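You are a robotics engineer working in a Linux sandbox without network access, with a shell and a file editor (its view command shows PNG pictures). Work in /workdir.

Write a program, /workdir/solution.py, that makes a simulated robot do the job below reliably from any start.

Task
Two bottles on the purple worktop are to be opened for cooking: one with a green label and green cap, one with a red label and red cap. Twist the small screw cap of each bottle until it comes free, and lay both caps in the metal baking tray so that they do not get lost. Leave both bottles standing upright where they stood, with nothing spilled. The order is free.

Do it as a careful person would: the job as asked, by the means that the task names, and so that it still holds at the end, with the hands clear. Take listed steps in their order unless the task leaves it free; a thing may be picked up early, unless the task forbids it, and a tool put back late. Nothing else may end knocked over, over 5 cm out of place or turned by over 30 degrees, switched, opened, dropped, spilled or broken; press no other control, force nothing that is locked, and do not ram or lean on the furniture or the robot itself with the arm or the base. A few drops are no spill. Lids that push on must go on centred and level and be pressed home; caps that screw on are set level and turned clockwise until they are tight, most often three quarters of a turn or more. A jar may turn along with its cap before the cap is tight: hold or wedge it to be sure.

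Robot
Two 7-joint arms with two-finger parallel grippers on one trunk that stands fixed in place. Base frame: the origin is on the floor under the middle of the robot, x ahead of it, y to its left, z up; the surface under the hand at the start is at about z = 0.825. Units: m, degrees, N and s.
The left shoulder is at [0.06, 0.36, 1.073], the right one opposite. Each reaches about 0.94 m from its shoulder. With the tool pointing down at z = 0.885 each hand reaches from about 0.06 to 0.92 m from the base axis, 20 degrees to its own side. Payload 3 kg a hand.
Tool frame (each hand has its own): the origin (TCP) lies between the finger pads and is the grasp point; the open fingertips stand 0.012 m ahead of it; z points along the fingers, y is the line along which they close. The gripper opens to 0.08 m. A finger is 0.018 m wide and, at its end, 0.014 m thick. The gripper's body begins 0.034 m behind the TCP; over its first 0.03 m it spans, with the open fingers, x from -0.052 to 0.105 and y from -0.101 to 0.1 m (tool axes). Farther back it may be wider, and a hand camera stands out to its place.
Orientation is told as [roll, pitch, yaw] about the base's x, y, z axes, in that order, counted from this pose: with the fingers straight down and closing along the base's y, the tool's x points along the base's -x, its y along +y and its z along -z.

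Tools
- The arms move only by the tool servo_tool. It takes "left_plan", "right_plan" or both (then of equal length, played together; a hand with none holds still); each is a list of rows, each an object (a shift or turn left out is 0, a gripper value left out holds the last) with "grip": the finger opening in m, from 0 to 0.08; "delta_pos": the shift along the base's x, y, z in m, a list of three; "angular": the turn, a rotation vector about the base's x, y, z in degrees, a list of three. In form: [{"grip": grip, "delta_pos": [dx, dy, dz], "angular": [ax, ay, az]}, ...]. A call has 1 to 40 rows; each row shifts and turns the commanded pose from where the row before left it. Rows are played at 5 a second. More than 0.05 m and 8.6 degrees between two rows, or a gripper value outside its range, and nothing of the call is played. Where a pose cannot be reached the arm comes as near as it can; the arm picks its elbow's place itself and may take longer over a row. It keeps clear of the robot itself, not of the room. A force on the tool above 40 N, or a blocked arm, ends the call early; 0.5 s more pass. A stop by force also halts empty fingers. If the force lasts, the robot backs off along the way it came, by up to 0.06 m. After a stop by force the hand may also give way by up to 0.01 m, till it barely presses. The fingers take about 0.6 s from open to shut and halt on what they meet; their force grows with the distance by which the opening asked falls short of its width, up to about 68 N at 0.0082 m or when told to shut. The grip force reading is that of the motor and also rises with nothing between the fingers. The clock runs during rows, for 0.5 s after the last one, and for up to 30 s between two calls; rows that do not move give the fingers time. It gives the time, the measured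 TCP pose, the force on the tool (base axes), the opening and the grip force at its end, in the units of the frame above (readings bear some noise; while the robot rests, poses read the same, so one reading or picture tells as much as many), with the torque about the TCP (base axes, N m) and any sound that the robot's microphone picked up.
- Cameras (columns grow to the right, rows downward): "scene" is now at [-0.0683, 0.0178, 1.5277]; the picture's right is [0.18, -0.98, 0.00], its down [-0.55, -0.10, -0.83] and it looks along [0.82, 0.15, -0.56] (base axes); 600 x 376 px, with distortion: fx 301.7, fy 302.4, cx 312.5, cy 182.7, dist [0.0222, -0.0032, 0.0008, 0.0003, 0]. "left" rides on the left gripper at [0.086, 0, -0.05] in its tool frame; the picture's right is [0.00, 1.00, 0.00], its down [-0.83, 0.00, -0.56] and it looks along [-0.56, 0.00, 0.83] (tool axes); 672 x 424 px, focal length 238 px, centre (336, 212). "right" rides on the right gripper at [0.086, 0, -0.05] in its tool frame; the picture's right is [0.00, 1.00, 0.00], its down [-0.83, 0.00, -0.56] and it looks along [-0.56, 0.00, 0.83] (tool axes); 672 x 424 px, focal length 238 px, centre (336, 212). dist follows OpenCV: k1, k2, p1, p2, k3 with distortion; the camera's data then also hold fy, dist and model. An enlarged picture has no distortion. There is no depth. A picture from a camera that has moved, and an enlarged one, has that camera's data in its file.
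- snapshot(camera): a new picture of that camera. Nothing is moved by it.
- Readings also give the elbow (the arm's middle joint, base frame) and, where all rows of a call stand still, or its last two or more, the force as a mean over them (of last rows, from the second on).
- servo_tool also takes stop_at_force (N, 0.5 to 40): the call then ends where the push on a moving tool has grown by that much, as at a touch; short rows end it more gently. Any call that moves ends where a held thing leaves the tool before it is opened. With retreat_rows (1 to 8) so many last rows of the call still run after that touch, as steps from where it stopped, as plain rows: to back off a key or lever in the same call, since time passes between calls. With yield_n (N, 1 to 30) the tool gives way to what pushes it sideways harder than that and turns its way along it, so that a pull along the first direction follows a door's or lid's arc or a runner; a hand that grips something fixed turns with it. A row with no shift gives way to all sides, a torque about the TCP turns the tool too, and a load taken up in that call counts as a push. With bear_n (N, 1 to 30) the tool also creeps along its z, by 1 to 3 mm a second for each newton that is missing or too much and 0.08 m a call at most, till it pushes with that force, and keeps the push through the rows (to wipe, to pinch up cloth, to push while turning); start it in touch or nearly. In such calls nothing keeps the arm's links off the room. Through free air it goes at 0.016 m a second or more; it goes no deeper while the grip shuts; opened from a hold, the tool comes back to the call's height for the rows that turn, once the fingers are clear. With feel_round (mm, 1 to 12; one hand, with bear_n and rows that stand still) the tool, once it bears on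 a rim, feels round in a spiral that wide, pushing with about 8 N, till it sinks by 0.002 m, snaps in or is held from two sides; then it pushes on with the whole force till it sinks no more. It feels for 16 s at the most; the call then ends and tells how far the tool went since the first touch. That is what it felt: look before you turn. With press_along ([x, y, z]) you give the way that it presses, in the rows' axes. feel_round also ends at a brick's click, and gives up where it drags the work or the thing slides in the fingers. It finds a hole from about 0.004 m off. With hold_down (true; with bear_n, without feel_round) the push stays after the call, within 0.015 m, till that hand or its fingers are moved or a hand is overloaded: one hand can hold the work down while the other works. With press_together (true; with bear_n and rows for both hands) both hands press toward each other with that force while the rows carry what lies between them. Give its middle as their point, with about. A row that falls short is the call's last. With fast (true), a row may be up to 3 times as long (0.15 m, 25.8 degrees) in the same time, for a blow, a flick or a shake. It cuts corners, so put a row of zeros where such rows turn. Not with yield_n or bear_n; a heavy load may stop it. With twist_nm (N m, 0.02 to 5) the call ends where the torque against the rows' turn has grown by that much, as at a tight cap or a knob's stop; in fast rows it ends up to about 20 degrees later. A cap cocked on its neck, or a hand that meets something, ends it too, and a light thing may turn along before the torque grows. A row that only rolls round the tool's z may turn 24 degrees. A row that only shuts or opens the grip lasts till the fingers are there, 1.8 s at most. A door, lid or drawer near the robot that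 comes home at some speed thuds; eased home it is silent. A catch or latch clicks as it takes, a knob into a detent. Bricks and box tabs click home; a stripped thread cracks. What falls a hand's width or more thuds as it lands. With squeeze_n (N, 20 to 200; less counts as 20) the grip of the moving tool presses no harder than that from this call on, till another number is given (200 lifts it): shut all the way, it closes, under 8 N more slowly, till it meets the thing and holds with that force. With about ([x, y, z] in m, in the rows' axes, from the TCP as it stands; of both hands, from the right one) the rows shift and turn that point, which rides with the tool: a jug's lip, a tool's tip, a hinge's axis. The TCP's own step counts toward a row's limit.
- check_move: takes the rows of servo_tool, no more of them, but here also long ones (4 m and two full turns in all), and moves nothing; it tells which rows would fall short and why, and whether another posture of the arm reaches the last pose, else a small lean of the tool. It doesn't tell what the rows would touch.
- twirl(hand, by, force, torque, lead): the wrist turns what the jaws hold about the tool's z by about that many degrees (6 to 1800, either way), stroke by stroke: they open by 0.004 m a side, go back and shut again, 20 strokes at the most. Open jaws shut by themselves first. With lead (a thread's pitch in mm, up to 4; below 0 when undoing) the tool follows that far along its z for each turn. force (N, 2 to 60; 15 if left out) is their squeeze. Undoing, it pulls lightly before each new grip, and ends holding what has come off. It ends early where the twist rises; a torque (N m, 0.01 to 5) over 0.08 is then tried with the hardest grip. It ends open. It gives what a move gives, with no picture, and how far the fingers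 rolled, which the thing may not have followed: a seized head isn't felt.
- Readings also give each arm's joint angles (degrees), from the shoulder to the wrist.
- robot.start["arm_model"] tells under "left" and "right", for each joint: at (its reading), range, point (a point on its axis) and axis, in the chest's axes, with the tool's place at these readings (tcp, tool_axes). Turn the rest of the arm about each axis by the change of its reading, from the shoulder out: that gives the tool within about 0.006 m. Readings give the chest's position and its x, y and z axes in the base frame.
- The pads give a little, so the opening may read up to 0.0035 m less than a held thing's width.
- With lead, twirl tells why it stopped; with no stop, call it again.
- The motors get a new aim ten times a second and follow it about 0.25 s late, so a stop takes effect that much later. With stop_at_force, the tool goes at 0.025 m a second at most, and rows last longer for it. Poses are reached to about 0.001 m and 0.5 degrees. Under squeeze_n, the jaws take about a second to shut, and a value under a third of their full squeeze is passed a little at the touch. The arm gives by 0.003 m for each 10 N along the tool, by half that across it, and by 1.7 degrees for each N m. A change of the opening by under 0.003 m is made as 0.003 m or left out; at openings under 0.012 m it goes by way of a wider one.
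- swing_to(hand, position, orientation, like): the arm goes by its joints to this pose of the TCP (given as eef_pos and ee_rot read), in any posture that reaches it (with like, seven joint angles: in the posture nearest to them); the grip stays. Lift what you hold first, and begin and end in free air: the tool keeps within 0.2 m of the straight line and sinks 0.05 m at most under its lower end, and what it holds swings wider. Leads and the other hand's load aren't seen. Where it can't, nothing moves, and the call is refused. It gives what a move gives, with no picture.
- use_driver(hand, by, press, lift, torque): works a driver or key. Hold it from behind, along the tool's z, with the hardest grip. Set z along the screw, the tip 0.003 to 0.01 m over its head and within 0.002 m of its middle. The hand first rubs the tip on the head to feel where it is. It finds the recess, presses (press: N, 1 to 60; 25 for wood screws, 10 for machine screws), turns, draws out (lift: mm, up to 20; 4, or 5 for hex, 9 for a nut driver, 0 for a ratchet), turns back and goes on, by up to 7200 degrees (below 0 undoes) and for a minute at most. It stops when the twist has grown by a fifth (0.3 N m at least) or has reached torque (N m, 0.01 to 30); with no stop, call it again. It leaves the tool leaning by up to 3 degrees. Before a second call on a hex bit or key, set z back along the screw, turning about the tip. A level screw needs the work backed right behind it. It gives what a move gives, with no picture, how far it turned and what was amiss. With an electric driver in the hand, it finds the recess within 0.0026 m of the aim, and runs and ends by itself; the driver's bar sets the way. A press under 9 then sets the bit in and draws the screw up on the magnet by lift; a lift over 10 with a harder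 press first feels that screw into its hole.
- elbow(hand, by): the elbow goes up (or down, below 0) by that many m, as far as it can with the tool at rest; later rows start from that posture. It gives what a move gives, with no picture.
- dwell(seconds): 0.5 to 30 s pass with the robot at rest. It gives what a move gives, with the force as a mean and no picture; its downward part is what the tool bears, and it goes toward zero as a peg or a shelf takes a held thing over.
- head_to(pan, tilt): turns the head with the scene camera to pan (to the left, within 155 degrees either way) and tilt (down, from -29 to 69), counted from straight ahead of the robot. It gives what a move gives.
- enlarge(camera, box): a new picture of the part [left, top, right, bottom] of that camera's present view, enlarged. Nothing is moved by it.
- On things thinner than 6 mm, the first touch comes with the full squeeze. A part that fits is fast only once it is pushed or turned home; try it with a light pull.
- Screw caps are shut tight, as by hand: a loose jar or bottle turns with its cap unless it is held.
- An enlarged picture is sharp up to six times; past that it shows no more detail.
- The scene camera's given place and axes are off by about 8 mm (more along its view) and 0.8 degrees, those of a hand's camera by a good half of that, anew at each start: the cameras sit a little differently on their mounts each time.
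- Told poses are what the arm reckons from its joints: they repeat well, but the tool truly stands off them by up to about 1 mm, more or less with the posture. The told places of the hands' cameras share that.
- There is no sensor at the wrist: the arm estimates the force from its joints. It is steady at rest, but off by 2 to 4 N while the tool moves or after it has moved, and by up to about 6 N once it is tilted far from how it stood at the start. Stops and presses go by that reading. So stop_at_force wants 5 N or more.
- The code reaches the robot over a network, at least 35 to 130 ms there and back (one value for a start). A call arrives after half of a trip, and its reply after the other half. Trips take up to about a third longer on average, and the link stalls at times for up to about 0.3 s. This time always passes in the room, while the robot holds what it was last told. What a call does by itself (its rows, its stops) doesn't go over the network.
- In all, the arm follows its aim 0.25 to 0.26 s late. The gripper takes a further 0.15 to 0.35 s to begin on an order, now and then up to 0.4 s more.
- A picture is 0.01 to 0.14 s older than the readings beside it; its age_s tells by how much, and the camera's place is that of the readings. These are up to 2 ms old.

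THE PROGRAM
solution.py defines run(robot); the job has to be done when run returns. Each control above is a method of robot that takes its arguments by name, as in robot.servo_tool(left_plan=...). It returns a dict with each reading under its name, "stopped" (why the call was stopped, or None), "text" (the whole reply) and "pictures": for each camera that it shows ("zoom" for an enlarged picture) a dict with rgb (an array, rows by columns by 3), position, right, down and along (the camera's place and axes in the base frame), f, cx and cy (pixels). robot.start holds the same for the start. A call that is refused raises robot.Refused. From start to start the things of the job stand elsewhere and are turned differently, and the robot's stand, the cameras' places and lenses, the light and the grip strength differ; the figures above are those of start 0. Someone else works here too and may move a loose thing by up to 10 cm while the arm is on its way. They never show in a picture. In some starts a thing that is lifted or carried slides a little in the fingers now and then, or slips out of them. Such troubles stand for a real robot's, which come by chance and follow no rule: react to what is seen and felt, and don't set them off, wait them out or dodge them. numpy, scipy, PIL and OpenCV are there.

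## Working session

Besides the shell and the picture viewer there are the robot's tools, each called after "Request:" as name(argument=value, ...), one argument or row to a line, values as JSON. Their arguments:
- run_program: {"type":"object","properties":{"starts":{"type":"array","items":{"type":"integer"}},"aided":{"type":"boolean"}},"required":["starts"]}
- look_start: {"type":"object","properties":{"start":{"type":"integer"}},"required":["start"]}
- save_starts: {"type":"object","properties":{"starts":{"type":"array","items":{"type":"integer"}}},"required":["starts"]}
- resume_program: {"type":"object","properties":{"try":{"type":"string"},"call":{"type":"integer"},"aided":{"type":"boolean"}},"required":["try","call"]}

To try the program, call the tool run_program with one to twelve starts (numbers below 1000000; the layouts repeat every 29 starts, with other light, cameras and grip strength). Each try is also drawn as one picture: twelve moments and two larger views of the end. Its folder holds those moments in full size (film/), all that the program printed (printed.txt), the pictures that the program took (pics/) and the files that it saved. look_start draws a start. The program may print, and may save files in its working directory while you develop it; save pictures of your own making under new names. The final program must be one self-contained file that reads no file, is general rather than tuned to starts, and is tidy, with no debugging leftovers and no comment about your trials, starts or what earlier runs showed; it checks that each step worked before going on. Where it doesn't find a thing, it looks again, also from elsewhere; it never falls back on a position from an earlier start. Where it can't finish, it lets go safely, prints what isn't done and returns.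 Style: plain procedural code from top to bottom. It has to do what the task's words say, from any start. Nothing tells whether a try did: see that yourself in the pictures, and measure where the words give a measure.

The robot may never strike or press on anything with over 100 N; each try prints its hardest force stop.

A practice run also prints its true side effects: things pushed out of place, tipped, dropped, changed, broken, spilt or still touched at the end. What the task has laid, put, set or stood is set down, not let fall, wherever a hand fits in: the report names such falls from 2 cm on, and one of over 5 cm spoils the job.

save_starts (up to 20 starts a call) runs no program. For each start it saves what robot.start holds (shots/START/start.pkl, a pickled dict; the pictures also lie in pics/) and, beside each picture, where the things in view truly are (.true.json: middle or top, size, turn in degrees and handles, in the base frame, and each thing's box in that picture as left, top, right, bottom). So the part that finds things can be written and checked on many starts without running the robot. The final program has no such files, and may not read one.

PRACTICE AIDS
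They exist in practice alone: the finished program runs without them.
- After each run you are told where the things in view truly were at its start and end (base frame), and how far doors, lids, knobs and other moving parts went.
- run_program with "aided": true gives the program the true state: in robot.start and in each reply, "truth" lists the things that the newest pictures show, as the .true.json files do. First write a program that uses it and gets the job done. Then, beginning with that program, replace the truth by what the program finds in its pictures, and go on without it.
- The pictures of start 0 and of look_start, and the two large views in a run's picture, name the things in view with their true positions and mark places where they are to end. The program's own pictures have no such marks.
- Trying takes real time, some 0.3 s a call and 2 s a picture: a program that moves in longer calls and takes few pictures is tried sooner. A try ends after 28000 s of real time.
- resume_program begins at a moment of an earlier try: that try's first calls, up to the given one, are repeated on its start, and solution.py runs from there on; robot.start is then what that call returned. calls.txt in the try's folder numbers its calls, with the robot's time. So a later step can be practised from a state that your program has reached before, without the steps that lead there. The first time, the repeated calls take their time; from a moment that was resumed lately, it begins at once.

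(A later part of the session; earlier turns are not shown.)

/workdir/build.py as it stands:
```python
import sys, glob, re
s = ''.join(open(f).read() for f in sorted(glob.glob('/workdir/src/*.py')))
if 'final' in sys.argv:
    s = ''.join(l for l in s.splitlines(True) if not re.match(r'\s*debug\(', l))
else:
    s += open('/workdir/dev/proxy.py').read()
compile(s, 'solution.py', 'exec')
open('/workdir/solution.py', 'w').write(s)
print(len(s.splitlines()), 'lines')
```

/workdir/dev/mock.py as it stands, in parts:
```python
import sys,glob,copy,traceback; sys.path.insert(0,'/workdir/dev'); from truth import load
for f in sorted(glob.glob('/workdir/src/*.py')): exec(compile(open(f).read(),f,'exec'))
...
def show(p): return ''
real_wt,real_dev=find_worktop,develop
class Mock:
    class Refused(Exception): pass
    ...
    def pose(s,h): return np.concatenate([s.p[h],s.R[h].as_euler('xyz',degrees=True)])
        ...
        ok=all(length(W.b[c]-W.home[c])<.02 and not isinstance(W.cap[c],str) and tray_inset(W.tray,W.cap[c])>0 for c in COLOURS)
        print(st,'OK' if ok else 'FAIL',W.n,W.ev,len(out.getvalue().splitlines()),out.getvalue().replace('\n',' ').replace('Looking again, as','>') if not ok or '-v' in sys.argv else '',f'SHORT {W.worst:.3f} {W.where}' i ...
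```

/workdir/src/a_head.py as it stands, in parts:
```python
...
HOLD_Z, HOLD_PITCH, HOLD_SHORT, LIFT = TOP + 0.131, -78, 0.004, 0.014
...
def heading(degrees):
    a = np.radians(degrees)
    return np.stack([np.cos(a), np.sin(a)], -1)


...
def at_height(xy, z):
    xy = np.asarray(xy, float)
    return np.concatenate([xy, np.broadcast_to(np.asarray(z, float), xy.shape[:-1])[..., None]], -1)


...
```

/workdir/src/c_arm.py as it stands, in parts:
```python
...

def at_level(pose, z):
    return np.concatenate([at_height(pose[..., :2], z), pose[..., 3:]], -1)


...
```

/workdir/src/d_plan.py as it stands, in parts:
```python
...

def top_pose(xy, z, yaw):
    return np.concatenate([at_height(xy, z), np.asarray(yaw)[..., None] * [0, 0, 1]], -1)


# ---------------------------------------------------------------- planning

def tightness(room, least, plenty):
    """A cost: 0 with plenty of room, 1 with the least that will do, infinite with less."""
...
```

```bash
cd /workdir && python3 - <<'EOF'
s=open('dev/mock.py').read()
s=s.replace("real_wt,real_dev=find_worktop,develop\n","G={'debug':debug}\nfor f in 'a_head b_see'.split(): exec(open(f'/workdir/src/{f}.py').read(),G)\nreal_wt,real_dev=G['find_worktop'],G['develop']\n")
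open('dev/mock.py','w').write(s)
EOF
export OMP_NUM_THREADS=1 OPENBLAS_NUM_THREADS=1; timeout 560 python3 dev/mock.py 0 0 > dev/o1.txt 2>&1 & timeout 560 python3 dev/mock.py 1 1 > dev/o2.txt 2>&1; wait; cat dev/o1.txt dev/o2.txt | cut -c1-600
```

```text
Traceback (most recent call last):
  File "/workdir/src/f_job.py", line 132, in take_bottle
    return close_in(robot, cell, hand, trip['colour'], stop, (0.05, BACK_OFF, 0.0))
  File "/workdir/src/f_job.py", line 117, in close_in
    if abs(grip(robot, cell, hand, 0.0, BOTTLE_SQUEEZE) - 2 * BOTTLE_R) > 0.01:
           ~~~~^^^^^^^^^^^^^^^^^^^^^^^^^^^^^^^^^^^^^^^^
  File "/workdir/src/e_move.py", line 62, in grip
    cell['now'] = robot.servo_tool(**{f'{hand}_plan': [{'grip': opening}, {}, {}]}, squeeze_n=squeeze)
                  ~~~~~~~~~~~~~~~~^^^^^^^^^^^^^^^^^^^^^^^^^^^^^^^^^^^^^^^^^^^^^^^^^^^^^^^^^^^^^^^^^^^^
  File "/workdir/dev/mock.py", line 71, in servo_tool
    if s.pose(h)[4]<-45 and length(stop_of(s.pose(h))[:2]-s.b[c])<.008: s.hold[h]=('b',c); s.w[h]=.063
                                   ^^^^^^^
NameError: name 'stop_of' is not defined
0 FAIL 19 [] 0  
Traceback (most recent call last):
  File "/workdir/src/f_job.py", line 132, in take_bottle
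    return close_in(robot, cell, hand, trip['colour'], stop, (0.05, BACK_OFF, 0.0))
  File "/workdir/src/f_job.py", line 117, in close_in
    if abs(grip(robot, cell, hand, 0.0, BOTTLE_SQUEEZE) - 2 * BOTTLE_R) > 0.01:
           ~~~~^^^^^^^^^^^^^^^^^^^^^^^^^^^^^^^^^^^^^^^^
  File "/workdir/src/e_move.py", line 62, in grip
    cell['now'] = robot.servo_tool(**{f'{hand}_plan': [{'grip': opening}, {}, {}]}, squeeze_n=squeeze)
                  ~~~~~~~~~~~~~~~~^^^^^^^^^^^^^^^^^^^^^^^^^^^^^^^^^^^^^^^^^^^^^^^^^^^^^^^^^^^^^^^^^^^^
  File "/workdir/dev/mock.py", line 71, in servo_tool
    if s.pose(h)[4]<-45 and length(stop_of(s.pose(h))[:2]-s.b[c])<.008: s.hold[h]=('b',c); s.w[h]=.063
                                   ^^^^^^^
NameError: name 'stop_of' is not defined
1 FAIL 19 [] 0  
Traceback (most recent call last):
  File "/workdir/src/f_job.py", line 132, in take_bottle
    return close_in(robot, cell, hand, trip['colour'], stop, (0.05, BACK_OFF, 0.0))
  File "/workdir/src/f_job.py", line 117, in close_in
    if abs(grip(robot, cell, hand, 0.0, BOTTLE_SQUEEZE) - 2 * BOTTLE_R) > 0.01:
           ~~~~^^^^^^^^^^^^^^^^^^^^^^^^^^^^^^^^^^^^^^^^
  File "/workdir/src/e_move.py", line 62, in grip
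    cell['now'] = robot.servo_tool(**{f'{hand}_plan': [{'grip': opening}, {}, {}]}, squeeze_n=squeeze)
                  ~~~~~~~~~~~~~~~~^^^^^^^^^^^^^^^^^^^^^^^^^^^^^^^^^^^^^^^^^^^^^^^^^^^^^^^^^^^^^^^^^^^^
  File "/workdir/dev/mock.py", line 71, in servo_tool
    if s.pose(h)[4]<-45 and length(stop_of(s.pose(h))[:2]-s.b[c])<.008: s.hold[h]=('b',c); s.w[h]=.063
                                   ^^^^^^^
NameError: name 'stop_of' is not defined
2 FAIL 19 [] 0  
Traceback (most recent call last):
  File "/workdir/src/f_job.py", line 132, in take_bottle
    return close_in(robot, cell, hand, trip['colour'], stop, (0.05, BACK_OFF, 0.0))
  File "/workdir/src/f_job.py", line 117, in close_in
    if abs(grip(robot, cell, hand, 0.0, BOTTLE_SQUEEZE) - 2 * BOTTLE_R) > 0.01:
           ~~~~^^^^^^^^^^^^^^^^^^^^^^^^^^^^^^^^^^^^^^^^
  File "/workdir/src/e_move.py", line 62, in grip
    cell['now'] = robot.servo_tool(**{f'{hand}_plan': [{'grip': opening}, {}, {}]}, squeeze_n=squeeze)
                  ~~~~~~~~~~~~~~~~^^^^^^^^^^^^^^^^^^^^^^^^^^^^^^^^^^^^^^^^^^^^^^^^^^^^^^^^^^^^^^^^^^^^
  File "/workdir/dev/mock.py", line 71, in servo_tool
    if s.pose(h)[4]<-45 and length(stop_of(s.pose(h))[:2]-s.b[c])<.008: s.hold[h]=('b',c); s.w[h]=.063
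                                   ^^^^^^^
NameError: name 'stop_of' is not defined
3 FAIL 19 [] 0  
Traceback (most recent call last):
  File "/workdir/src/f_job.py", line 132, in take_bottle
    return close_in(robot, cell, hand, trip['colour'], stop, (0.05, BACK_OFF, 0.0))
  File "/workdir/src/f_job.py", line 117, in close_in
    if abs(grip(robot, cell, hand, 0.0, BOTTLE_SQUEEZE) - 2 * BOTTLE_R) > 0.01:
           ~~~~^^^^^^^^^^^^^^^^^^^^^^^^^^^^^^^^^^^^^^^^
  File "/workdir/src/e_move.py", line 62, in grip
    cell['now'] = robot.servo_tool(**{f'{hand}_plan': [{'grip': opening}, {}, {}]}, squeeze_n=squeeze)
                  ~~~~~~~~~~~~~~~~^^^^^^^^^^^^^^^^^^^^^^^^^^^^^^^^^^^^^^^^^^^^^^^^^^^^^^^^^^^^^^^^^^^^
  File "/workdir/dev/mock.py", line 71, in servo_tool
    if s.pose(h)[4]<-45 and length(stop_of(s.pose(h))[:2]-s.b[c])<.008: s.hold[h]=('b',c); s.w[h]=.063
                                   ^^^^^^^
NameError: name 'stop_of' is not defined
4 FAIL 19 [] 0  
Traceback (most recent call last):
  File "/workdir/src/f_job.py", line 132, in take_bottle
    return close_in(robot, cell, hand, trip['colour'], stop, (0.05, BACK_OFF, 0.0))
  File "/workdir/src/f_job.py", line 117, in close_in
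    if abs(grip(robot, cell, hand, 0.0, BOTTLE_SQUEEZE) - 2 * BOTTLE_R) > 0.01:
           ~~~~^^^^^^^^^^^^^^^^^^^^^^^^^^^^^^^^^^^^^^^^
  File "/workdir/src/e_move.py", line 62, in grip
    cell['now'] = robot.servo_tool(**{f'{hand}_plan': [{'grip': opening}, {}, {}]}, squeeze_n=squeeze)
                  ~~~~~~~~~~~~~~~~^^^^^^^^^^^^^^^^^^^^^^^^^^^^^^^^^^^^^^^^^^^^^^^^^^^^^^^^^^^^^^^^^^^^
  File "/workdir/dev/mock.py", line 71, in servo_tool
    if s.pose(h)[4]<-45 and length(stop_of(s.pose(h))[:2]-s.b[c])<.008: s.hold[h]=('b',c); s.w[h]=.063
                                   ^^^^^^^
NameError: name 'stop_of' is not defined
5 FAIL 19 [] 0  
Traceback (most recent call last):
  File "/workdir/src/f_job.py", line 132, in take_bottle
    return close_in(robot, cell, hand, trip['colour'], stop, (0.05, BACK_OFF, 0.0))
  File "/workdir/src/f_job.py", line 117, in close_in
    if abs(grip(robot, cell, hand, 0.0, BOTTLE_SQUEEZE) - 2 * BOTTLE_R) > 0.01:
           ~~~~^^^^^^^^^^^^^^^^^^^^^^^^^^^^^^^^^^^^^^^^
  File "/workdir/src/e_move.py", line 62, in grip
    cell['now'] = robot.servo_tool(**{f'{hand}_plan': [{'grip': opening}, {}, {}]}, squeeze_n=squeeze)
                  ~~~~~~~~~~~~~~~~^^^^^^^^^^^^^^^^^^^^^^^^^^^^^^^^^^^^^^^^^^^^^^^^^^^^^^^^^^^^^^^^^^^^
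  File "/workdir/dev/mock.py", line 71, in servo_tool
    if s.pose(h)[4]<-45 and length(stop_of(s.pose(h))[:2]-s.b[c])<.008: s.hold[h]=('b',c); s.w[h]=.063
                                   ^^^^^^^
NameError: name 'stop_of' is not defined
6 FAIL 19 [] 0  
Traceback (most recent call last):
  File "/workdir/src/f_job.py", line 132, in take_bottle
    return close_in(robot, cell, hand, trip['colour'], stop, (0.05, BACK_OFF, 0.0))
  File "/workdir/src/f_job.py", line 117, in close_in
    if abs(grip(robot, cell, hand, 0.0, BOTTLE_SQUEEZE) - 2 * BOTTLE_R) > 0.01:
           ~~~~^^^^^^^^^^^^^^^^^^^^^^^^^^^^^^^^^^^^^^^^
  File "/workdir/src/e_move.py", line 62, in grip
    cell['now'] = robot.servo_tool(**{f'{hand}_plan': [{'grip': opening}, {}, {}]}, squeeze_n=squeeze)
                  ~~~~~~~~~~~~~~~~^^^^^^^^^^^^^^^^^^^^^^^^^^^^^^^^^^^^^^^^^^^^^^^^^^^^^^^^^^^^^^^^^^^^
  File "/workdir/dev/mock.py", line 71, in servo_tool
    if s.pose(h)[4]<-45 and length(stop_of(s.pose(h))[:2]-s.b[c])<.008: s.hold[h]=('b',c); s.w[h]=.063
                                   ^^^^^^^
NameError: name 'stop_of' is not defined
7 FAIL 19 [] 0  
Traceback (most recent call last):
  File "/workdir/src/f_job.py", line 132, in take_bottle
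    return close_in(robot, cell, hand, trip['colour'], stop, (0.05, BACK_OFF, 0.0))
  File "/workdir/src/f_job.py", line 117, in close_in
    if abs(grip(robot, cell, hand, 0.0, BOTTLE_SQUEEZE) - 2 * BOTTLE_R) > 0.01:
           ~~~~^^^^^^^^^^^^^^^^^^^^^^^^^^^^^^^^^^^^^^^^
  File "/workdir/src/e_move.py", line 62, in grip
    cell['now'] = robot.servo_tool(**{f'{hand}_plan': [{'grip': opening}, {}, {}]}, squeeze_n=squeeze)
                  ~~~~~~~~~~~~~~~~^^^^^^^^^^^^^^^^^^^^^^^^^^^^^^^^^^^^^^^^^^^^^^^^^^^^^^^^^^^^^^^^^^^^
  File "/workdir/dev/mock.py", line 71, in servo_tool
    if s.pose(h)[4]<-45 and length(stop_of(s.pose(h))[:2]-s.b[c])<.008: s.hold[h]=('b',c); s.w[h]=.063
                                   ^^^^^^^
NameError: name 'stop_of' is not defined
8 FAIL 19 [] 0  
Traceback (most recent call last):
  File "/workdir/src/f_job.py", line 132, in take_bottle
    return close_in(robot, cell, hand, trip['colour'], stop, (0.05, BACK_OFF, 0.0))
  File "/workdir/src/f_job.py", line 117, in close_in
    if abs(grip(robot, cell, hand, 0.0, BOTTLE_SQUEEZE) - 2 * BOTTLE_R) > 0.01:
           ~~~~^^^^^^^^^^^^^^^^^^^^^^^^^^^^^^^^^^^^^^^^
  File "/workdir/src/e_move.py", line 62, in grip
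    cell['now'] = robot.servo_tool(**{f'{hand}_plan': [{'grip': opening}, {}, {}]}, squeeze_n=squeeze)
                  ~~~~~~~~~~~~~~~~^^^^^^^^^^^^^^^^^^^^^^^^^^^^^^^^^^^^^^^^^^^^^^^^^^^^^^^^^^^^^^^^^^^^
  File "/workdir/dev/mock.py", line 71, in servo_tool
    if s.pose(h)[4]<-45 and length(stop_of(s.pose(h))[:2]-s.b[c])<.008: s.hold[h]=('b',c); s.w[h]=.063
                                   ^^^^^^^
NameError: name 'stop_of' is not defined
9 FAIL 19 [] 0  
Traceback (most recent call last):
  File "/workdir/src/f_job.py", line 132, in take_bottle
    return close_in(robot, cell, hand, trip['colour'], stop, (0.05, BACK_OFF, 0.0))
  File "/workdir/src/f_job.py", line 117, in close_in
    if abs(grip(robot, cell, hand, 0.0, BOTTLE_SQUEEZE) - 2 * BOTTLE_R) > 0.01:
           ~~~~^^^^^^^^^^^^^^^^^^^^^^^^^^^^^^^^^^^^^^^^
  File "/workdir/src/e_move.py", line 62, in grip
    cell['now'] = robot.servo_tool(**{f'{hand}_plan': [{'grip': opening}, {}, {}]}, squeeze_n=squeeze)
                  ~~~~~~~~~~~~~~~~^^^^^^^^^^^^^^^^^^^^^^^^^^^^^^^^^^^^^^^^^^^^^^^^^^^^^^^^^^^^^^^^^^^^
  File "/workdir/dev/mock.py", line 71, in servo_tool
    if s.pose(h)[4]<-45 and length(stop_of(s.pose(h))[:2]-s.b[c])<.008: s.hold[h]=('b',c); s.w[h]=.063
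                                   ^^^^^^^
NameError: name 'stop_of' is not defined
10 FAIL 19 [] 0  
Traceback (most recent call last):
  File "/workdir/src/f_job.py", line 132, in take_bottle
    return close_in(robot, cell, hand, trip['colour'], stop, (0.05, BACK_OFF, 0.0))
  File "/workdir/src/f_job.py", line 117, in close_in
    if abs(grip(robot, cell, hand, 0.0, BOTTLE_SQUEEZE) - 2 * BOTTLE_R) > 0.01:
           ~~~~^^^^^^^^^^^^^^^^^^^^^^^^^^^^^^^^^^^^^^^^
  File "/workdir/src/e_move.py", line 62, in grip
    cell['now'] = robot.servo_tool(**{f'{hand}_plan': [{'grip': opening}, {}, {}]}, squeeze_n=squeeze)
                  ~~~~~~~~~~~~~~~~^^^^^^^^^^^^^^^^^^^^^^^^^^^^^^^^^^^^^^^^^^^^^^^^^^^^^^^^^^^^^^^^^^^^
  File "/workdir/dev/mock.py", line 71, in servo_tool
    if s.pose(h)[4]<-45 and length(stop_of(s.pose(h))[:2]-s.b[c])<.008: s.hold[h]=('b',c); s.w[h]=.063
                                   ^^^^^^^
NameError: name 'stop_of' is not defined
11 FAIL 19 [] 0  
Traceback (most recent call last):
  File "/workdir/src/f_job.py", line 132, in take_bottle
    return close_in(robot, cell, hand, trip['colour'], stop, (0.05, BACK_OFF, 0.0))
  File "/workdir/src/f_job.py", line 117, in close_in
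    if abs(grip(robot, cell, hand, 0.0, BOTTLE_SQUEEZE) - 2 * BOTTLE_R) > 0.01:
           ~~~~^^^^^^^^^^^^^^^^^^^^^^^^^^^^^^^^^^^^^^^^
  File "/workdir/src/e_move.py", line 62, in grip
    cell['now'] = robot.servo_tool(**{f'{hand}_plan': [{'grip': opening}, {}, {}]}, squeeze_n=squeeze)
                  ~~~~~~~~~~~~~~~~^^^^^^^^^^^^^^^^^^^^^^^^^^^^^^^^^^^^^^^^^^^^^^^^^^^^^^^^^^^^^^^^^^^^
  File "/workdir/dev/mock.py", line 71, in servo_tool
    if s.pose(h)[4]<-45 and length(stop_of(s.pose(h))[:2]-s.b[c])<.008: s.hold[h]=('b',c); s.w[h]=.063
                                   ^^^^^^^
NameError: name 'stop_of' is not defined
12 FAIL 19 [] 0  
Traceback (most recent call last):
  File "/workdir/src/f_job.py", line 132, in take_bottle
    return close_in(robot, cell, hand, trip['colour'], stop, (0.05, BACK_OFF, 0.0))
  File "/workdir/src/f_job.py", line 117, in close_in
    if abs(grip(robot, cell, hand, 0.0, BOTTLE_SQUEEZE) - 2 * BOTTLE_R) > 0.01:
           ~~~~^^^^^^^^^^^^^^^^^^^^^^^^^^^^^^^^^^^^^^^^
  File "/workdir/src/e_move.py", line 62, in grip
    cell['now'] = robot.servo_tool(**{f'{hand}_plan': [{'grip': opening}, {}, {}]}, squeeze_n=squeeze)
                  ~~~~~~~~~~~~~~~~^^^^^^^^^^^^^^^^^^^^^^^^^^^^^^^^^^^^^^^^^^^^^^^^^^^^^^^^^^^^^^^^^^^^
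  File "/workdir/dev/mock.py", line 71, in servo_tool
    if s.pose(h)[4]<-45 and length(stop_of(s.pose(h))[:2]-s.b[c])<.008: s.hold[h]=('b',c); s.w[h]=.063
                                   ^^^^^^^
NameError: name 'stop_of' is not defined
13 FAIL 19 [] 0  
Traceback (most recent call last):
  File "/workdir/src/f_job.py", line 132, in take_bottle
    return close_in(robot, cell, hand, trip['colour'], stop, (0.05, BACK_OFF, 0.0))
  File "/workdir/src/f_job.py", line 117, in close_in
    if abs(grip(robot, cell, hand, 0.0, BOTTLE_SQUEEZE) - 2 * BOTTLE_R) > 0.01:
           ~~~~^^^^^^^^^^^^^^^^^^^^^^^^^^^^^^^^^^^^^^^^
  File "/workdir/src/e_move.py", line 62, in grip
    cell['now'] = robot.servo_tool(**{f'{hand}_plan': [{'grip': opening}, {}, {}]}, squeeze_n=squeeze)
                  ~~~~~~~~~~~~~~~~^^^^^^^^^^^^^^^^^^^^^^^^^^^^^^^^^^^^^^^^^^^^^^^^^^^^^^^^^^^^^^^^^^^^
  File "/workdir/dev/mock.py", line 71, in servo_tool
    if s.pose(h)[4]<-45 and length(stop_of(s.pose(h))[:2]-s.b[c])<.008: s.hold[h]=('b',c); s.w[h]=.063
                                   ^^^^^^^
NameError: name 'stop_of' is not defined
14 FAIL 19 [] 0  
Traceback (most recent call last):
  File "/workdir/src/f_job.py", line 132, in take_bottle
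    return close_in(robot, cell, hand, trip['colour'], stop, (0.05, BACK_OFF, 0.0))
  File "/workdir/src/f_job.py", line 117, in close_in
    if abs(grip(robot, cell, hand, 0.0, BOTTLE_SQUEEZE) - 2 * BOTTLE_R) > 0.01:
           ~~~~^^^^^^^^^^^^^^^^^^^^^^^^^^^^^^^^^^^^^^^^
  File "/workdir/src/e_move.py", line 62, in grip
    cell['now'] = robot.servo_tool(**{f'{hand}_plan': [{'grip': opening}, {}, {}]}, squeeze_n=squeeze)
                  ~~~~~~~~~~~~~~~~^^^^^^^^^^^^^^^^^^^^^^^^^^^^^^^^^^^^^^^^^^^^^^^^^^^^^^^^^^^^^^^^^^^^
  File "/workdir/dev/mock.py", line 71, in servo_tool
    if s.pose(h)[4]<-45 and length(stop_of(s.pose(h))[:2]-s.b[c])<.008: s.hold[h]=('b',c); s.w[h]=.063
                                   ^^^^^^^
NameError: name 'stop_of' is not defined
15 FAIL 19 [] 0  
Traceback (most recent call last):
  File "/workdir/src/f_job.py", line 132, in take_bottle
    return close_in(robot, cell, hand, trip['colour'], stop, (0.05, BACK_OFF, 0.0))
  File "/workdir/src/f_job.py", line 117, in close_in
    if abs(grip(robot, cell, hand, 0.0, BOTTLE_SQUEEZE) - 2 * BOTTLE_R) > 0.01:
           ~~~~^^^^^^^^^^^^^^^^^^^^^^^^^^^^^^^^^^^^^^^^
  File "/workdir/src/e_move.py", line 62, in grip
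    cell['now'] = robot.servo_tool(**{f'{hand}_plan': [{'grip': opening}, {}, {}]}, squeeze_n=squeeze)
                  ~~~~~~~~~~~~~~~~^^^^^^^^^^^^^^^^^^^^^^^^^^^^^^^^^^^^^^^^^^^^^^^^^^^^^^^^^^^^^^^^^^^^
  File "/workdir/dev/mock.py", line 71, in servo_tool
    if s.pose(h)[4]<-45 and length(stop_of(s.pose(h))[:2]-s.b[c])<.008: s.hold[h]=('b',c); s.w[h]=.063
                                   ^^^^^^^
NameError: name 'stop_of' is not defined
16 FAIL 19 [] 0  
Traceback (most recent call last):
< truncated lines 240-575 >
  File "/workdir/src/f_job.py", line 132, in take_bottle
    return close_in(robot, cell, hand, trip['colour'], stop, (0.05, BACK_OFF, 0.0))
  File "/workdir/src/f_job.py", line 117, in close_in
    if abs(grip(robot, cell, hand, 0.0, BOTTLE_SQUEEZE) - 2 * BOTTLE_R) > 0.01:
           ~~~~^^^^^^^^^^^^^^^^^^^^^^^^^^^^^^^^^^^^^^^^
  File "/workdir/src/e_move.py", line 62, in grip
    cell['now'] = robot.servo_tool(**{f'{hand}_plan': [{'grip': opening}, {}, {}]}, squeeze_n=squeeze)
                  ~~~~~~~~~~~~~~~~^^^^^^^^^^^^^^^^^^^^^^^^^^^^^^^^^^^^^^^^^^^^^^^^^^^^^^^^^^^^^^^^^^^^
  File "/workdir/dev/mock.py", line 71, in servo_tool
    if s.pose(h)[4]<-45 and length(stop_of(s.pose(h))[:2]-s.b[c])<.008: s.hold[h]=('b',c); s.w[h]=.063
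                                   ^^^^^^^
NameError: name 'stop_of' is not defined
12 FAIL 19 [] 0  
Traceback (most recent call last):
  File "/workdir/src/f_job.py", line 132, in take_bottle
    return close_in(robot, cell, hand, trip['colour'], stop, (0.05, BACK_OFF, 0.0))
  File "/workdir/src/f_job.py", line 117, in close_in
    if abs(grip(robot, cell, hand, 0.0, BOTTLE_SQUEEZE) - 2 * BOTTLE_R) > 0.01:
           ~~~~^^^^^^^^^^^^^^^^^^^^^^^^^^^^^^^^^^^^^^^^
  File "/workdir/src/e_move.py", line 62, in grip
    cell['now'] = robot.servo_tool(**{f'{hand}_plan': [{'grip': opening}, {}, {}]}, squeeze_n=squeeze)
                  ~~~~~~~~~~~~~~~~^^^^^^^^^^^^^^^^^^^^^^^^^^^^^^^^^^^^^^^^^^^^^^^^^^^^^^^^^^^^^^^^^^^^
  File "/workdir/dev/mock.py", line 71, in servo_tool
    if s.pose(h)[4]<-45 and length(stop_of(s.pose(h))[:2]-s.b[c])<.008: s.hold[h]=('b',c); s.w[h]=.063
                                   ^^^^^^^
NameError: name 'stop_of' is not defined
13 FAIL 19 [] 0  
Traceback (most recent call last):
  File "/workdir/src/f_job.py", line 132, in take_bottle
    return close_in(robot, cell, hand, trip['colour'], stop, (0.05, BACK_OFF, 0.0))
  File "/workdir/src/f_job.py", line 117, in close_in
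    if abs(grip(robot, cell, hand, 0.0, BOTTLE_SQUEEZE) - 2 * BOTTLE_R) > 0.01:
           ~~~~^^^^^^^^^^^^^^^^^^^^^^^^^^^^^^^^^^^^^^^^
  File "/workdir/src/e_move.py", line 62, in grip
    cell['now'] = robot.servo_tool(**{f'{hand}_plan': [{'grip': opening}, {}, {}]}, squeeze_n=squeeze)
                  ~~~~~~~~~~~~~~~~^^^^^^^^^^^^^^^^^^^^^^^^^^^^^^^^^^^^^^^^^^^^^^^^^^^^^^^^^^^^^^^^^^^^
  File "/workdir/dev/mock.py", line 71, in servo_tool
    if s.pose(h)[4]<-45 and length(stop_of(s.pose(h))[:2]-s.b[c])<.008: s.hold[h]=('b',c); s.w[h]=.063
                                   ^^^^^^^
NameError: name 'stop_of' is not defined
14 FAIL 19 [] 0  
Traceback (most recent call last):
  File "/workdir/src/f_job.py", line 132, in take_bottle
    return close_in(robot, cell, hand, trip['colour'], stop, (0.05, BACK_OFF, 0.0))
  File "/workdir/src/f_job.py", line 117, in close_in
    if abs(grip(robot, cell, hand, 0.0, BOTTLE_SQUEEZE) - 2 * BOTTLE_R) > 0.01:
           ~~~~^^^^^^^^^^^^^^^^^^^^^^^^^^^^^^^^^^^^^^^^
  File "/workdir/src/e_move.py", line 62, in grip
    cell['now'] = robot.servo_tool(**{f'{hand}_plan': [{'grip': opening}, {}, {}]}, squeeze_n=squeeze)
                  ~~~~~~~~~~~~~~~~^^^^^^^^^^^^^^^^^^^^^^^^^^^^^^^^^^^^^^^^^^^^^^^^^^^^^^^^^^^^^^^^^^^^
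  File "/workdir/dev/mock.py", line 71, in servo_tool
    if s.pose(h)[4]<-45 and length(stop_of(s.pose(h))[:2]-s.b[c])<.008: s.hold[h]=('b',c); s.w[h]=.063
                                   ^^^^^^^
NameError: name 'stop_of' is not defined
15 FAIL 19 ['move tray@4'] 0  
Traceback (most recent call last):
  File "/workdir/src/f_job.py", line 132, in take_bottle
    return close_in(robot, cell, hand, trip['colour'], stop, (0.05, BACK_OFF, 0.0))
  File "/workdir/src/f_job.py", line 117, in close_in
    if abs(grip(robot, cell, hand, 0.0, BOTTLE_SQUEEZE) - 2 * BOTTLE_R) > 0.01:
           ~~~~^^^^^^^^^^^^^^^^^^^^^^^^^^^^^^^^^^^^^^^^
  File "/workdir/src/e_move.py", line 62, in grip
    cell['now'] = robot.servo_tool(**{f'{hand}_plan': [{'grip': opening}, {}, {}]}, squeeze_n=squeeze)
                  ~~~~~~~~~~~~~~~~^^^^^^^^^^^^^^^^^^^^^^^^^^^^^^^^^^^^^^^^^^^^^^^^^^^^^^^^^^^^^^^^^^^^
  File "/workdir/dev/mock.py", line 71, in servo_tool
    if s.pose(h)[4]<-45 and length(stop_of(s.pose(h))[:2]-s.b[c])<.008: s.hold[h]=('b',c); s.w[h]=.063
                                   ^^^^^^^
NameError: name 'stop_of' is not defined
16 FAIL 19 [] 0  
Traceback (most recent call last):
  File "/workdir/src/f_job.py", line 132, in take_bottle
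    return close_in(robot, cell, hand, trip['colour'], stop, (0.05, BACK_OFF, 0.0))
  File "/workdir/src/f_job.py", line 117, in close_in
    if abs(grip(robot, cell, hand, 0.0, BOTTLE_SQUEEZE) - 2 * BOTTLE_R) > 0.01:
           ~~~~^^^^^^^^^^^^^^^^^^^^^^^^^^^^^^^^^^^^^^^^
  File "/workdir/src/e_move.py", line 62, in grip
    cell['now'] = robot.servo_tool(**{f'{hand}_plan': [{'grip': opening}, {}, {}]}, squeeze_n=squeeze)
                  ~~~~~~~~~~~~~~~~^^^^^^^^^^^^^^^^^^^^^^^^^^^^^^^^^^^^^^^^^^^^^^^^^^^^^^^^^^^^^^^^^^^^
  File "/workdir/dev/mock.py", line 71, in servo_tool
    if s.pose(h)[4]<-45 and length(stop_of(s.pose(h))[:2]-s.b[c])<.008: s.hold[h]=('b',c); s.w[h]=.063
                                   ^^^^^^^
NameError: name 'stop_of' is not defined
17 FAIL 19 [] 0  
Traceback (most recent call last):
  File "/workdir/src/f_job.py", line 132, in take_bottle
    return close_in(robot, cell, hand, trip['colour'], stop, (0.05, BACK_OFF, 0.0))
  File "/workdir/src/f_job.py", line 117, in close_in
    if abs(grip(robot, cell, hand, 0.0, BOTTLE_SQUEEZE) - 2 * BOTTLE_R) > 0.01:
           ~~~~^^^^^^^^^^^^^^^^^^^^^^^^^^^^^^^^^^^^^^^^
  File "/workdir/src/e_move.py", line 62, in grip
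    cell['now'] = robot.servo_tool(**{f'{hand}_plan': [{'grip': opening}, {}, {}]}, squeeze_n=squeeze)
                  ~~~~~~~~~~~~~~~~^^^^^^^^^^^^^^^^^^^^^^^^^^^^^^^^^^^^^^^^^^^^^^^^^^^^^^^^^^^^^^^^^^^^
  File "/workdir/dev/mock.py", line 71, in servo_tool
    if s.pose(h)[4]<-45 and length(stop_of(s.pose(h))[:2]-s.b[c])<.008: s.hold[h]=('b',c); s.w[h]=.063
                                   ^^^^^^^
NameError: name 'stop_of' is not defined
18 FAIL 19 [] 0  
Traceback (most recent call last):
  File "/workdir/src/f_job.py", line 132, in take_bottle
    return close_in(robot, cell, hand, trip['colour'], stop, (0.05, BACK_OFF, 0.0))
  File "/workdir/src/f_job.py", line 117, in close_in
    if abs(grip(robot, cell, hand, 0.0, BOTTLE_SQUEEZE) - 2 * BOTTLE_R) > 0.01:
           ~~~~^^^^^^^^^^^^^^^^^^^^^^^^^^^^^^^^^^^^^^^^
  File "/workdir/src/e_move.py", line 62, in grip
    cell['now'] = robot.servo_tool(**{f'{hand}_plan': [{'grip': opening}, {}, {}]}, squeeze_n=squeeze)
                  ~~~~~~~~~~~~~~~~^^^^^^^^^^^^^^^^^^^^^^^^^^^^^^^^^^^^^^^^^^^^^^^^^^^^^^^^^^^^^^^^^^^^
  File "/workdir/dev/mock.py", line 71, in servo_tool
    if s.pose(h)[4]<-45 and length(stop_of(s.pose(h))[:2]-s.b[c])<.008: s.hold[h]=('b',c); s.w[h]=.063
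                                   ^^^^^^^
NameError: name 'stop_of' is not defined
19 FAIL 19 [] 0  
Traceback (most recent call last):
  File "/workdir/src/f_job.py", line 132, in take_bottle
    return close_in(robot, cell, hand, trip['colour'], stop, (0.05, BACK_OFF, 0.0))
  File "/workdir/src/f_job.py", line 117, in close_in
    if abs(grip(robot, cell, hand, 0.0, BOTTLE_SQUEEZE) - 2 * BOTTLE_R) > 0.01:
           ~~~~^^^^^^^^^^^^^^^^^^^^^^^^^^^^^^^^^^^^^^^^
  File "/workdir/src/e_move.py", line 62, in grip
    cell['now'] = robot.servo_tool(**{f'{hand}_plan': [{'grip': opening}, {}, {}]}, squeeze_n=squeeze)
                  ~~~~~~~~~~~~~~~~^^^^^^^^^^^^^^^^^^^^^^^^^^^^^^^^^^^^^^^^^^^^^^^^^^^^^^^^^^^^^^^^^^^^
  File "/workdir/dev/mock.py", line 71, in servo_tool
    if s.pose(h)[4]<-45 and length(stop_of(s.pose(h))[:2]-s.b[c])<.008: s.hold[h]=('b',c); s.w[h]=.063
                                   ^^^^^^^
NameError: name 'stop_of' is not defined
20 FAIL 19 [] 0  
Traceback (most recent call last):
  File "/workdir/src/f_job.py", line 132, in take_bottle
    return close_in(robot, cell, hand, trip['colour'], stop, (0.05, BACK_OFF, 0.0))
  File "/workdir/src/f_job.py", line 117, in close_in
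    if abs(grip(robot, cell, hand, 0.0, BOTTLE_SQUEEZE) - 2 * BOTTLE_R) > 0.01:
           ~~~~^^^^^^^^^^^^^^^^^^^^^^^^^^^^^^^^^^^^^^^^
  File "/workdir/src/e_move.py", line 62, in grip
    cell['now'] = robot.servo_tool(**{f'{hand}_plan': [{'grip': opening}, {}, {}]}, squeeze_n=squeeze)
                  ~~~~~~~~~~~~~~~~^^^^^^^^^^^^^^^^^^^^^^^^^^^^^^^^^^^^^^^^^^^^^^^^^^^^^^^^^^^^^^^^^^^^
  File "/workdir/dev/mock.py", line 71, in servo_tool
    if s.pose(h)[4]<-45 and length(stop_of(s.pose(h))[:2]-s.b[c])<.008: s.hold[h]=('b',c); s.w[h]=.063
                                   ^^^^^^^
NameError: name 'stop_of' is not defined
21 FAIL 29 ['refuse', 'refuse'] 1 > no way.  
Traceback (most recent call last):
  File "/workdir/src/f_job.py", line 132, in take_bottle
    return close_in(robot, cell, hand, trip['colour'], stop, (0.05, BACK_OFF, 0.0))
  File "/workdir/src/f_job.py", line 117, in close_in
    if abs(grip(robot, cell, hand, 0.0, BOTTLE_SQUEEZE) - 2 * BOTTLE_R) > 0.01:
           ~~~~^^^^^^^^^^^^^^^^^^^^^^^^^^^^^^^^^^^^^^^^
  File "/workdir/src/e_move.py", line 62, in grip
    cell['now'] = robot.servo_tool(**{f'{hand}_plan': [{'grip': opening}, {}, {}]}, squeeze_n=squeeze)
                  ~~~~~~~~~~~~~~~~^^^^^^^^^^^^^^^^^^^^^^^^^^^^^^^^^^^^^^^^^^^^^^^^^^^^^^^^^^^^^^^^^^^^
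  File "/workdir/dev/mock.py", line 71, in servo_tool
    if s.pose(h)[4]<-45 and length(stop_of(s.pose(h))[:2]-s.b[c])<.008: s.hold[h]=('b',c); s.w[h]=.063
                                   ^^^^^^^
NameError: name 'stop_of' is not defined
22 FAIL 19 [] 0  
Traceback (most recent call last):
  File "/workdir/src/f_job.py", line 132, in take_bottle
    return close_in(robot, cell, hand, trip['colour'], stop, (0.05, BACK_OFF, 0.0))
  File "/workdir/src/f_job.py", line 117, in close_in
    if abs(grip(robot, cell, hand, 0.0, BOTTLE_SQUEEZE) - 2 * BOTTLE_R) > 0.01:
           ~~~~^^^^^^^^^^^^^^^^^^^^^^^^^^^^^^^^^^^^^^^^
  File "/workdir/src/e_move.py", line 62, in grip
    cell['now'] = robot.servo_tool(**{f'{hand}_plan': [{'grip': opening}, {}, {}]}, squeeze_n=squeeze)
                  ~~~~~~~~~~~~~~~~^^^^^^^^^^^^^^^^^^^^^^^^^^^^^^^^^^^^^^^^^^^^^^^^^^^^^^^^^^^^^^^^^^^^
  File "/workdir/dev/mock.py", line 71, in servo_tool
    if s.pose(h)[4]<-45 and length(stop_of(s.pose(h))[:2]-s.b[c])<.008: s.hold[h]=('b',c); s.w[h]=.063
                                   ^^^^^^^
NameError: name 'stop_of' is not defined
23 FAIL 19 [] 0  
Traceback (most recent call last):
  File "/workdir/src/f_job.py", line 132, in take_bottle
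    return close_in(robot, cell, hand, trip['colour'], stop, (0.05, BACK_OFF, 0.0))
  File "/workdir/src/f_job.py", line 117, in close_in
    if abs(grip(robot, cell, hand, 0.0, BOTTLE_SQUEEZE) - 2 * BOTTLE_R) > 0.01:
           ~~~~^^^^^^^^^^^^^^^^^^^^^^^^^^^^^^^^^^^^^^^^
  File "/workdir/src/e_move.py", line 62, in grip
    cell['now'] = robot.servo_tool(**{f'{hand}_plan': [{'grip': opening}, {}, {}]}, squeeze_n=squeeze)
                  ~~~~~~~~~~~~~~~~^^^^^^^^^^^^^^^^^^^^^^^^^^^^^^^^^^^^^^^^^^^^^^^^^^^^^^^^^^^^^^^^^^^^
  File "/workdir/dev/mock.py", line 71, in servo_tool
    if s.pose(h)[4]<-45 and length(stop_of(s.pose(h))[:2]-s.b[c])<.008: s.hold[h]=('b',c); s.w[h]=.063
                                   ^^^^^^^
NameError: name 'stop_of' is not defined
24 FAIL 19 [] 0  
Traceback (most recent call last):
  File "/workdir/src/f_job.py", line 132, in take_bottle
    return close_in(robot, cell, hand, trip['colour'], stop, (0.05, BACK_OFF, 0.0))
  File "/workdir/src/f_job.py", line 117, in close_in
    if abs(grip(robot, cell, hand, 0.0, BOTTLE_SQUEEZE) - 2 * BOTTLE_R) > 0.01:
           ~~~~^^^^^^^^^^^^^^^^^^^^^^^^^^^^^^^^^^^^^^^^
  File "/workdir/src/e_move.py", line 62, in grip
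    cell['now'] = robot.servo_tool(**{f'{hand}_plan': [{'grip': opening}, {}, {}]}, squeeze_n=squeeze)
                  ~~~~~~~~~~~~~~~~^^^^^^^^^^^^^^^^^^^^^^^^^^^^^^^^^^^^^^^^^^^^^^^^^^^^^^^^^^^^^^^^^^^^
  File "/workdir/dev/mock.py", line 71, in servo_tool
    if s.pose(h)[4]<-45 and length(stop_of(s.pose(h))[:2]-s.b[c])<.008: s.hold[h]=('b',c); s.w[h]=.063
                                   ^^^^^^^
NameError: name 'stop_of' is not defined
25 FAIL 19 [] 0  
Traceback (most recent call last):
  File "/workdir/src/f_job.py", line 132, in take_bottle
    return close_in(robot, cell, hand, trip['colour'], stop, (0.05, BACK_OFF, 0.0))
  File "/workdir/src/f_job.py", line 117, in close_in
    if abs(grip(robot, cell, hand, 0.0, BOTTLE_SQUEEZE) - 2 * BOTTLE_R) > 0.01:
           ~~~~^^^^^^^^^^^^^^^^^^^^^^^^^^^^^^^^^^^^^^^^
  File "/workdir/src/e_move.py", line 62, in grip
    cell['now'] = robot.servo_tool(**{f'{hand}_plan': [{'grip': opening}, {}, {}]}, squeeze_n=squeeze)
                  ~~~~~~~~~~~~~~~~^^^^^^^^^^^^^^^^^^^^^^^^^^^^^^^^^^^^^^^^^^^^^^^^^^^^^^^^^^^^^^^^^^^^
  File "/workdir/dev/mock.py", line 71, in servo_tool
    if s.pose(h)[4]<-45 and length(stop_of(s.pose(h))[:2]-s.b[c])<.008: s.hold[h]=('b',c); s.w[h]=.063
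                                   ^^^^^^^
NameError: name 'stop_of' is not defined
26 FAIL 19 ['move green@0'] 0  
Traceback (most recent call last):
  File "/workdir/src/f_job.py", line 132, in take_bottle
    return close_in(robot, cell, hand, trip['colour'], stop, (0.05, BACK_OFF, 0.0))
  File "/workdir/src/f_job.py", line 117, in close_in
    if abs(grip(robot, cell, hand, 0.0, BOTTLE_SQUEEZE) - 2 * BOTTLE_R) > 0.01:
           ~~~~^^^^^^^^^^^^^^^^^^^^^^^^^^^^^^^^^^^^^^^^
  File "/workdir/src/e_move.py", line 62, in grip
    cell['now'] = robot.servo_tool(**{f'{hand}_plan': [{'grip': opening}, {}, {}]}, squeeze_n=squeeze)
                  ~~~~~~~~~~~~~~~~^^^^^^^^^^^^^^^^^^^^^^^^^^^^^^^^^^^^^^^^^^^^^^^^^^^^^^^^^^^^^^^^^^^^
  File "/workdir/dev/mock.py", line 71, in servo_tool
    if s.pose(h)[4]<-45 and length(stop_of(s.pose(h))[:2]-s.b[c])<.008: s.hold[h]=('b',c); s.w[h]=.063
                                   ^^^^^^^
NameError: name 'stop_of' is not defined
27 FAIL 19 [] 0  
Traceback (most recent call last):
  File "/workdir/src/f_job.py", line 132, in take_bottle
    return close_in(robot, cell, hand, trip['colour'], stop, (0.05, BACK_OFF, 0.0))
  File "/workdir/src/f_job.py", line 117, in close_in
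    if abs(grip(robot, cell, hand, 0.0, BOTTLE_SQUEEZE) - 2 * BOTTLE_R) > 0.01:
           ~~~~^^^^^^^^^^^^^^^^^^^^^^^^^^^^^^^^^^^^^^^^
  File "/workdir/src/e_move.py", line 62, in grip
    cell['now'] = robot.servo_tool(**{f'{hand}_plan': [{'grip': opening}, {}, {}]}, squeeze_n=squeeze)
                  ~~~~~~~~~~~~~~~~^^^^^^^^^^^^^^^^^^^^^^^^^^^^^^^^^^^^^^^^^^^^^^^^^^^^^^^^^^^^^^^^^^^^
  File "/workdir/dev/mock.py", line 71, in servo_tool
    if s.pose(h)[4]<-45 and length(stop_of(s.pose(h))[:2]-s.b[c])<.008: s.hold[h]=('b',c); s.w[h]=.063
                                   ^^^^^^^
NameError: name 'stop_of' is not defined
28 FAIL 19 [] 0  
```

```bash
cd /workdir && python3 - <<'EOF'
c=open('src/c_arm.py').read(); d=open('src/d_plan.py').read()
i=c.index("\n\ndef at_level"); extra=c[i:]; c=c[:i]
j=d.index("\n\n# ---------------------------------------------------------------- planning")
c=c+d[:j]+extra; d=d[j:]
c=c.replace("def top_pose",'''def stop_of(pose):
    """The stop at which this pose holds a bottle."""
    return at_height(pose[:2] + HOLD_SHORT * heading(pose[3] + pose[5]), pose[3] + pose[5])


def top_pose''')
open('src/c_arm.py','w').write(c); open('src/d_plan.py','w').write(d)
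EOF
grep -n "^def \|^# --" src/c_arm.py | tr '\n' ' '
export OMP_NUM_THREADS=1 OPENBLAS_NUM_THREADS=1; python3 dev/mock.py 0 0 0 2>&1 | tail -12 | cut -c1-300
```

```text
3:# ---------------------------------------------------------------- the arms 18:def reading(cell, hand, name): 22:def arm_model(start, hand): 33:def forward(arm, q): 46:def rotation_of(pose): 50:def inverse(arm, q, poses, rounds): 64:def balls(arm, q): 73:def posture(cell, hand, poses): 82:def hold_pose(stop, back=0.0, z=HOLD_Z): 88:def stop_of(pose): 93:def top_pose(xy, z, yaw): 97:def at_level(pose, z): 101:def drawn_in(arm, pose, by): 107:def way_up(arm, stop, back): 0 OK 112 [] 1  
```

```bash
cd /workdir && export OMP_NUM_THREADS=1 OPENBLAS_NUM_THREADS=1; timeout 560 python3 dev/mock.py 0 0 > dev/o1.txt 2>&1 & timeout 560 python3 dev/mock.py 1 1 > dev/o2.txt 2>&1; wait; head -35 dev/o1.txt | cut -c1-250;  head -40 dev/o2.txt | cut -c1-500
```

```text
0 OK 112 [] 1  
1 OK 104 [] 1  
2 OK 140 [] 1  
3 OK 138 [] 1  
4 OK 108 [] 1  
5 OK 106 [] 1  
6 OK 136 [] 1  
7 OK 130 [] 1  
8 OK 136 [] 1  
9 OK 100 [] 1  
10 OK 129 [] 1  
11 OK 94 [] 1  
12 OK 112 [] 1  
13 OK 138 [] 1  
14 OK 102 [] 1  
15 OK 98 [] 1  
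16 OK 134 [] 1  
17 OK 129 [] 1  
18 OK 93 [] 2  
19 OK 146 [] 1  
20 OK 142 [] 1  
21 OK 134 [] 1  
22 OK 99 [] 1  
23 OK 138 [] 1  
24 OK 95 [] 1  
25 OK 133 [] 1  
26 OK 165 [] 1  
27 OK 98 [] 1  
28 OK 179 [] 2  
0 OK 124 ['slide@22', 'slide@53'] 1  
1 OK 121 ['move red@62'] 2  
2 OK 169 ['slide@23', 'stuck', 'slide@60', 'slide@140', 'slide@149'] 1  
3 OK 145 ['slip [ 0.739 -0.401]@92', 'move tray@110', 'refuse', 'move green@141'] 3  
4 OK 135 ['move tray@72'] 2  
5 FAIL 211 ['slip [ 0.967 -0.229]@38', 'slide@94', 'slip [ 0.769 -0.403]@110', 'slide@145', 'move red@178', 'refuse'] 9 > the green cap is not seen in the tray. > the right hand was stopped: left the tool. > neither hand gets at the green cap. > neither hand gets at the green cap. > neither hand gets at the green cap. > neither hand gets at the green cap. > neither hand gets at the green cap. > neither hand gets at the green cap. Not done: the green cap is not in the tray.  
6 OK 155 ['slide@64', 'move green@90', 'refuse'] 2  
7 OK 180 ['slip [ 0.655 -0.427]@29', 'move green@110', 'refuse', 'slide@135'] 3  
8 OK 139 ['refuse', 'move red@61', 'slip [ 0.57 -0.53]@87', 'move green@127'] 3  
9 OK 153 ['move green@49', 'slide@129'] 2  
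10 OK 209 ['slide@23', 'refuse', 'slide@61', 'slide@62', 'slide@68', 'slide@96', 'refuse', 'slide@169'] 3  
11 OK 96 ['refuse', 'move tray@69'] 2  
12 OK 169 ['slide@25', 'slide@56', 'slide@85', 'slip [ 0.613 -0.066]@97'] 2  
13 OK 177 ['slide@22', 'slide@84', 'slide@85', 'move red@94', 'slide@118', 'slide@125', 'slide@132'] 2  
14 FAIL 188 ['slip [ 0.742 -0.169]@33', 'slide@85', 'refuse', 'refuse', 'move red@173', 'refuse'] 9 > the right hand was stopped: left the tool. > neither hand gets at the green cap. > neither hand gets at the green cap. > neither hand gets at the green cap. > neither hand gets at the green cap. > neither hand gets at the green cap. > neither hand gets at the green cap. > neither hand gets at the green cap. Not done: the green cap is not in the tray.  
15 FAIL 203 ['move tray@4', 'slide@108', 'slip [ 0.661 -0.123]@126'] 9 > the red cap is not seen in the tray. > the right hand was stopped: left the tool. > neither hand gets at the red cap. > neither hand gets at the red cap. > neither hand gets at the red cap. > neither hand gets at the red cap. > neither hand gets at the red cap. > neither hand gets at the red cap. Not done: the red cap is not in the tray.  
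16 OK 138 ['slide@23', 'slide@48'] 1  
Traceback (most recent call last):
  File "/workdir/src/f_job.py", line 174, in carry
    let_go(robot, cell, hand, stop)
    ~~~~~~^^^^^^^^^^^^^^^^^^^^^^^^^
  File "/workdir/src/f_job.py", line 142, in let_go
    grip(robot, cell, hand, 0.08)
    ~~~~^^^^^^^^^^^^^^^^^^^^^^^^^
  File "/workdir/src/e_move.py", line 62, in grip
    cell['now'] = robot.servo_tool(**{f'{hand}_plan': [{'grip': opening}, {}, {}]}, squeeze_n=squeeze)
                  ~~~~~~~~~~~~~~~~^^^^^^^^^^^^^^^^^^^^^^^^^^^^^^^^^^^^^^^^^^^^^^^^^^^^^^^^^^^^^^^^^^^^
  File "/workdir/dev/mock.py", line 66, in servo_tool
    if held and held[0]=='b': assert s.p[h][2]<HOLD_Z+.002,'bottle let fall'; s.slide=0
                                     ^^^^^^^^^^^^^^^^^^^^^
AssertionError: bottle let fall
17 FAIL 99 ['slide@23', 'slide@97', 'slide@98'] 0  
18 OK 104 ['stuck', 'slip [ 0.688 -0.422]@37'] 3  
19 OK 166 ['slide@21', 'slide@52', 'slide@81'] 1  
20 OK 154 ['slide@21', 'slide@75', 'slide@127'] 1  
21 OK 175 ['refuse', 'refuse', 'slide@31', 'slide@40', 'refuse', 'slide@68', 'slip [ 0.714 -0.41 ]@85', 'move tray@108'] 3  
22 FAIL 215 ['slide@47', 'slide@47', 'stuck', 'slip [ 0.647 -0.044]@84', 'move red@98', 'slip [ 0.712 -0.112]@137'] 9 > the red cap does not lift off. > the red cap is not seen in the tray. > neither hand gets at the red cap. > neither hand gets at the red cap. > neither hand gets at the red cap. > neither hand gets at the red cap. > neither hand gets at the red cap. > neither hand gets at the red cap. Not done: the red cap is not in the tray.  
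23 OK 162 ['slide@21', 'slide@51', 'slide@73', 'slide@82', 'move tray@153'] 1  
24 OK 137 ['slip [ 0.838 -0.326]@70', 'refuse', 'refuse', 'slip [ 0.799 -0.465]@121'] 3  
25 OK 224 ['slide@21', 'slide@50', 'slip [0.768 0.078]@66', 'move tray@81', 'slide@100', 'slide@155', 'move tray@217'] 3  
```

```bash
cd /workdir && sed -i "s/if not ok or '-v' in sys.argv else/if not ok or os.environ.get('V') else/; s/^import sys,glob/import os,sys,glob/" dev/mock.py && export OMP_NUM_THREADS=1 OPENBLAS_NUM_THREADS=1; V=1 python3 dev/mock.py 0 0 18 28 2>&1 | cut -c1-400; python3 build.py
```

```text
18 OK 93 [] 2 > the right hand finds no free way down. Both bottles are open and their caps lie in the tray.  
28 OK 179 [] 2 > the red cap is not seen in the tray. Both bottles are open and their caps lie in the tray.  
1187 lines
```

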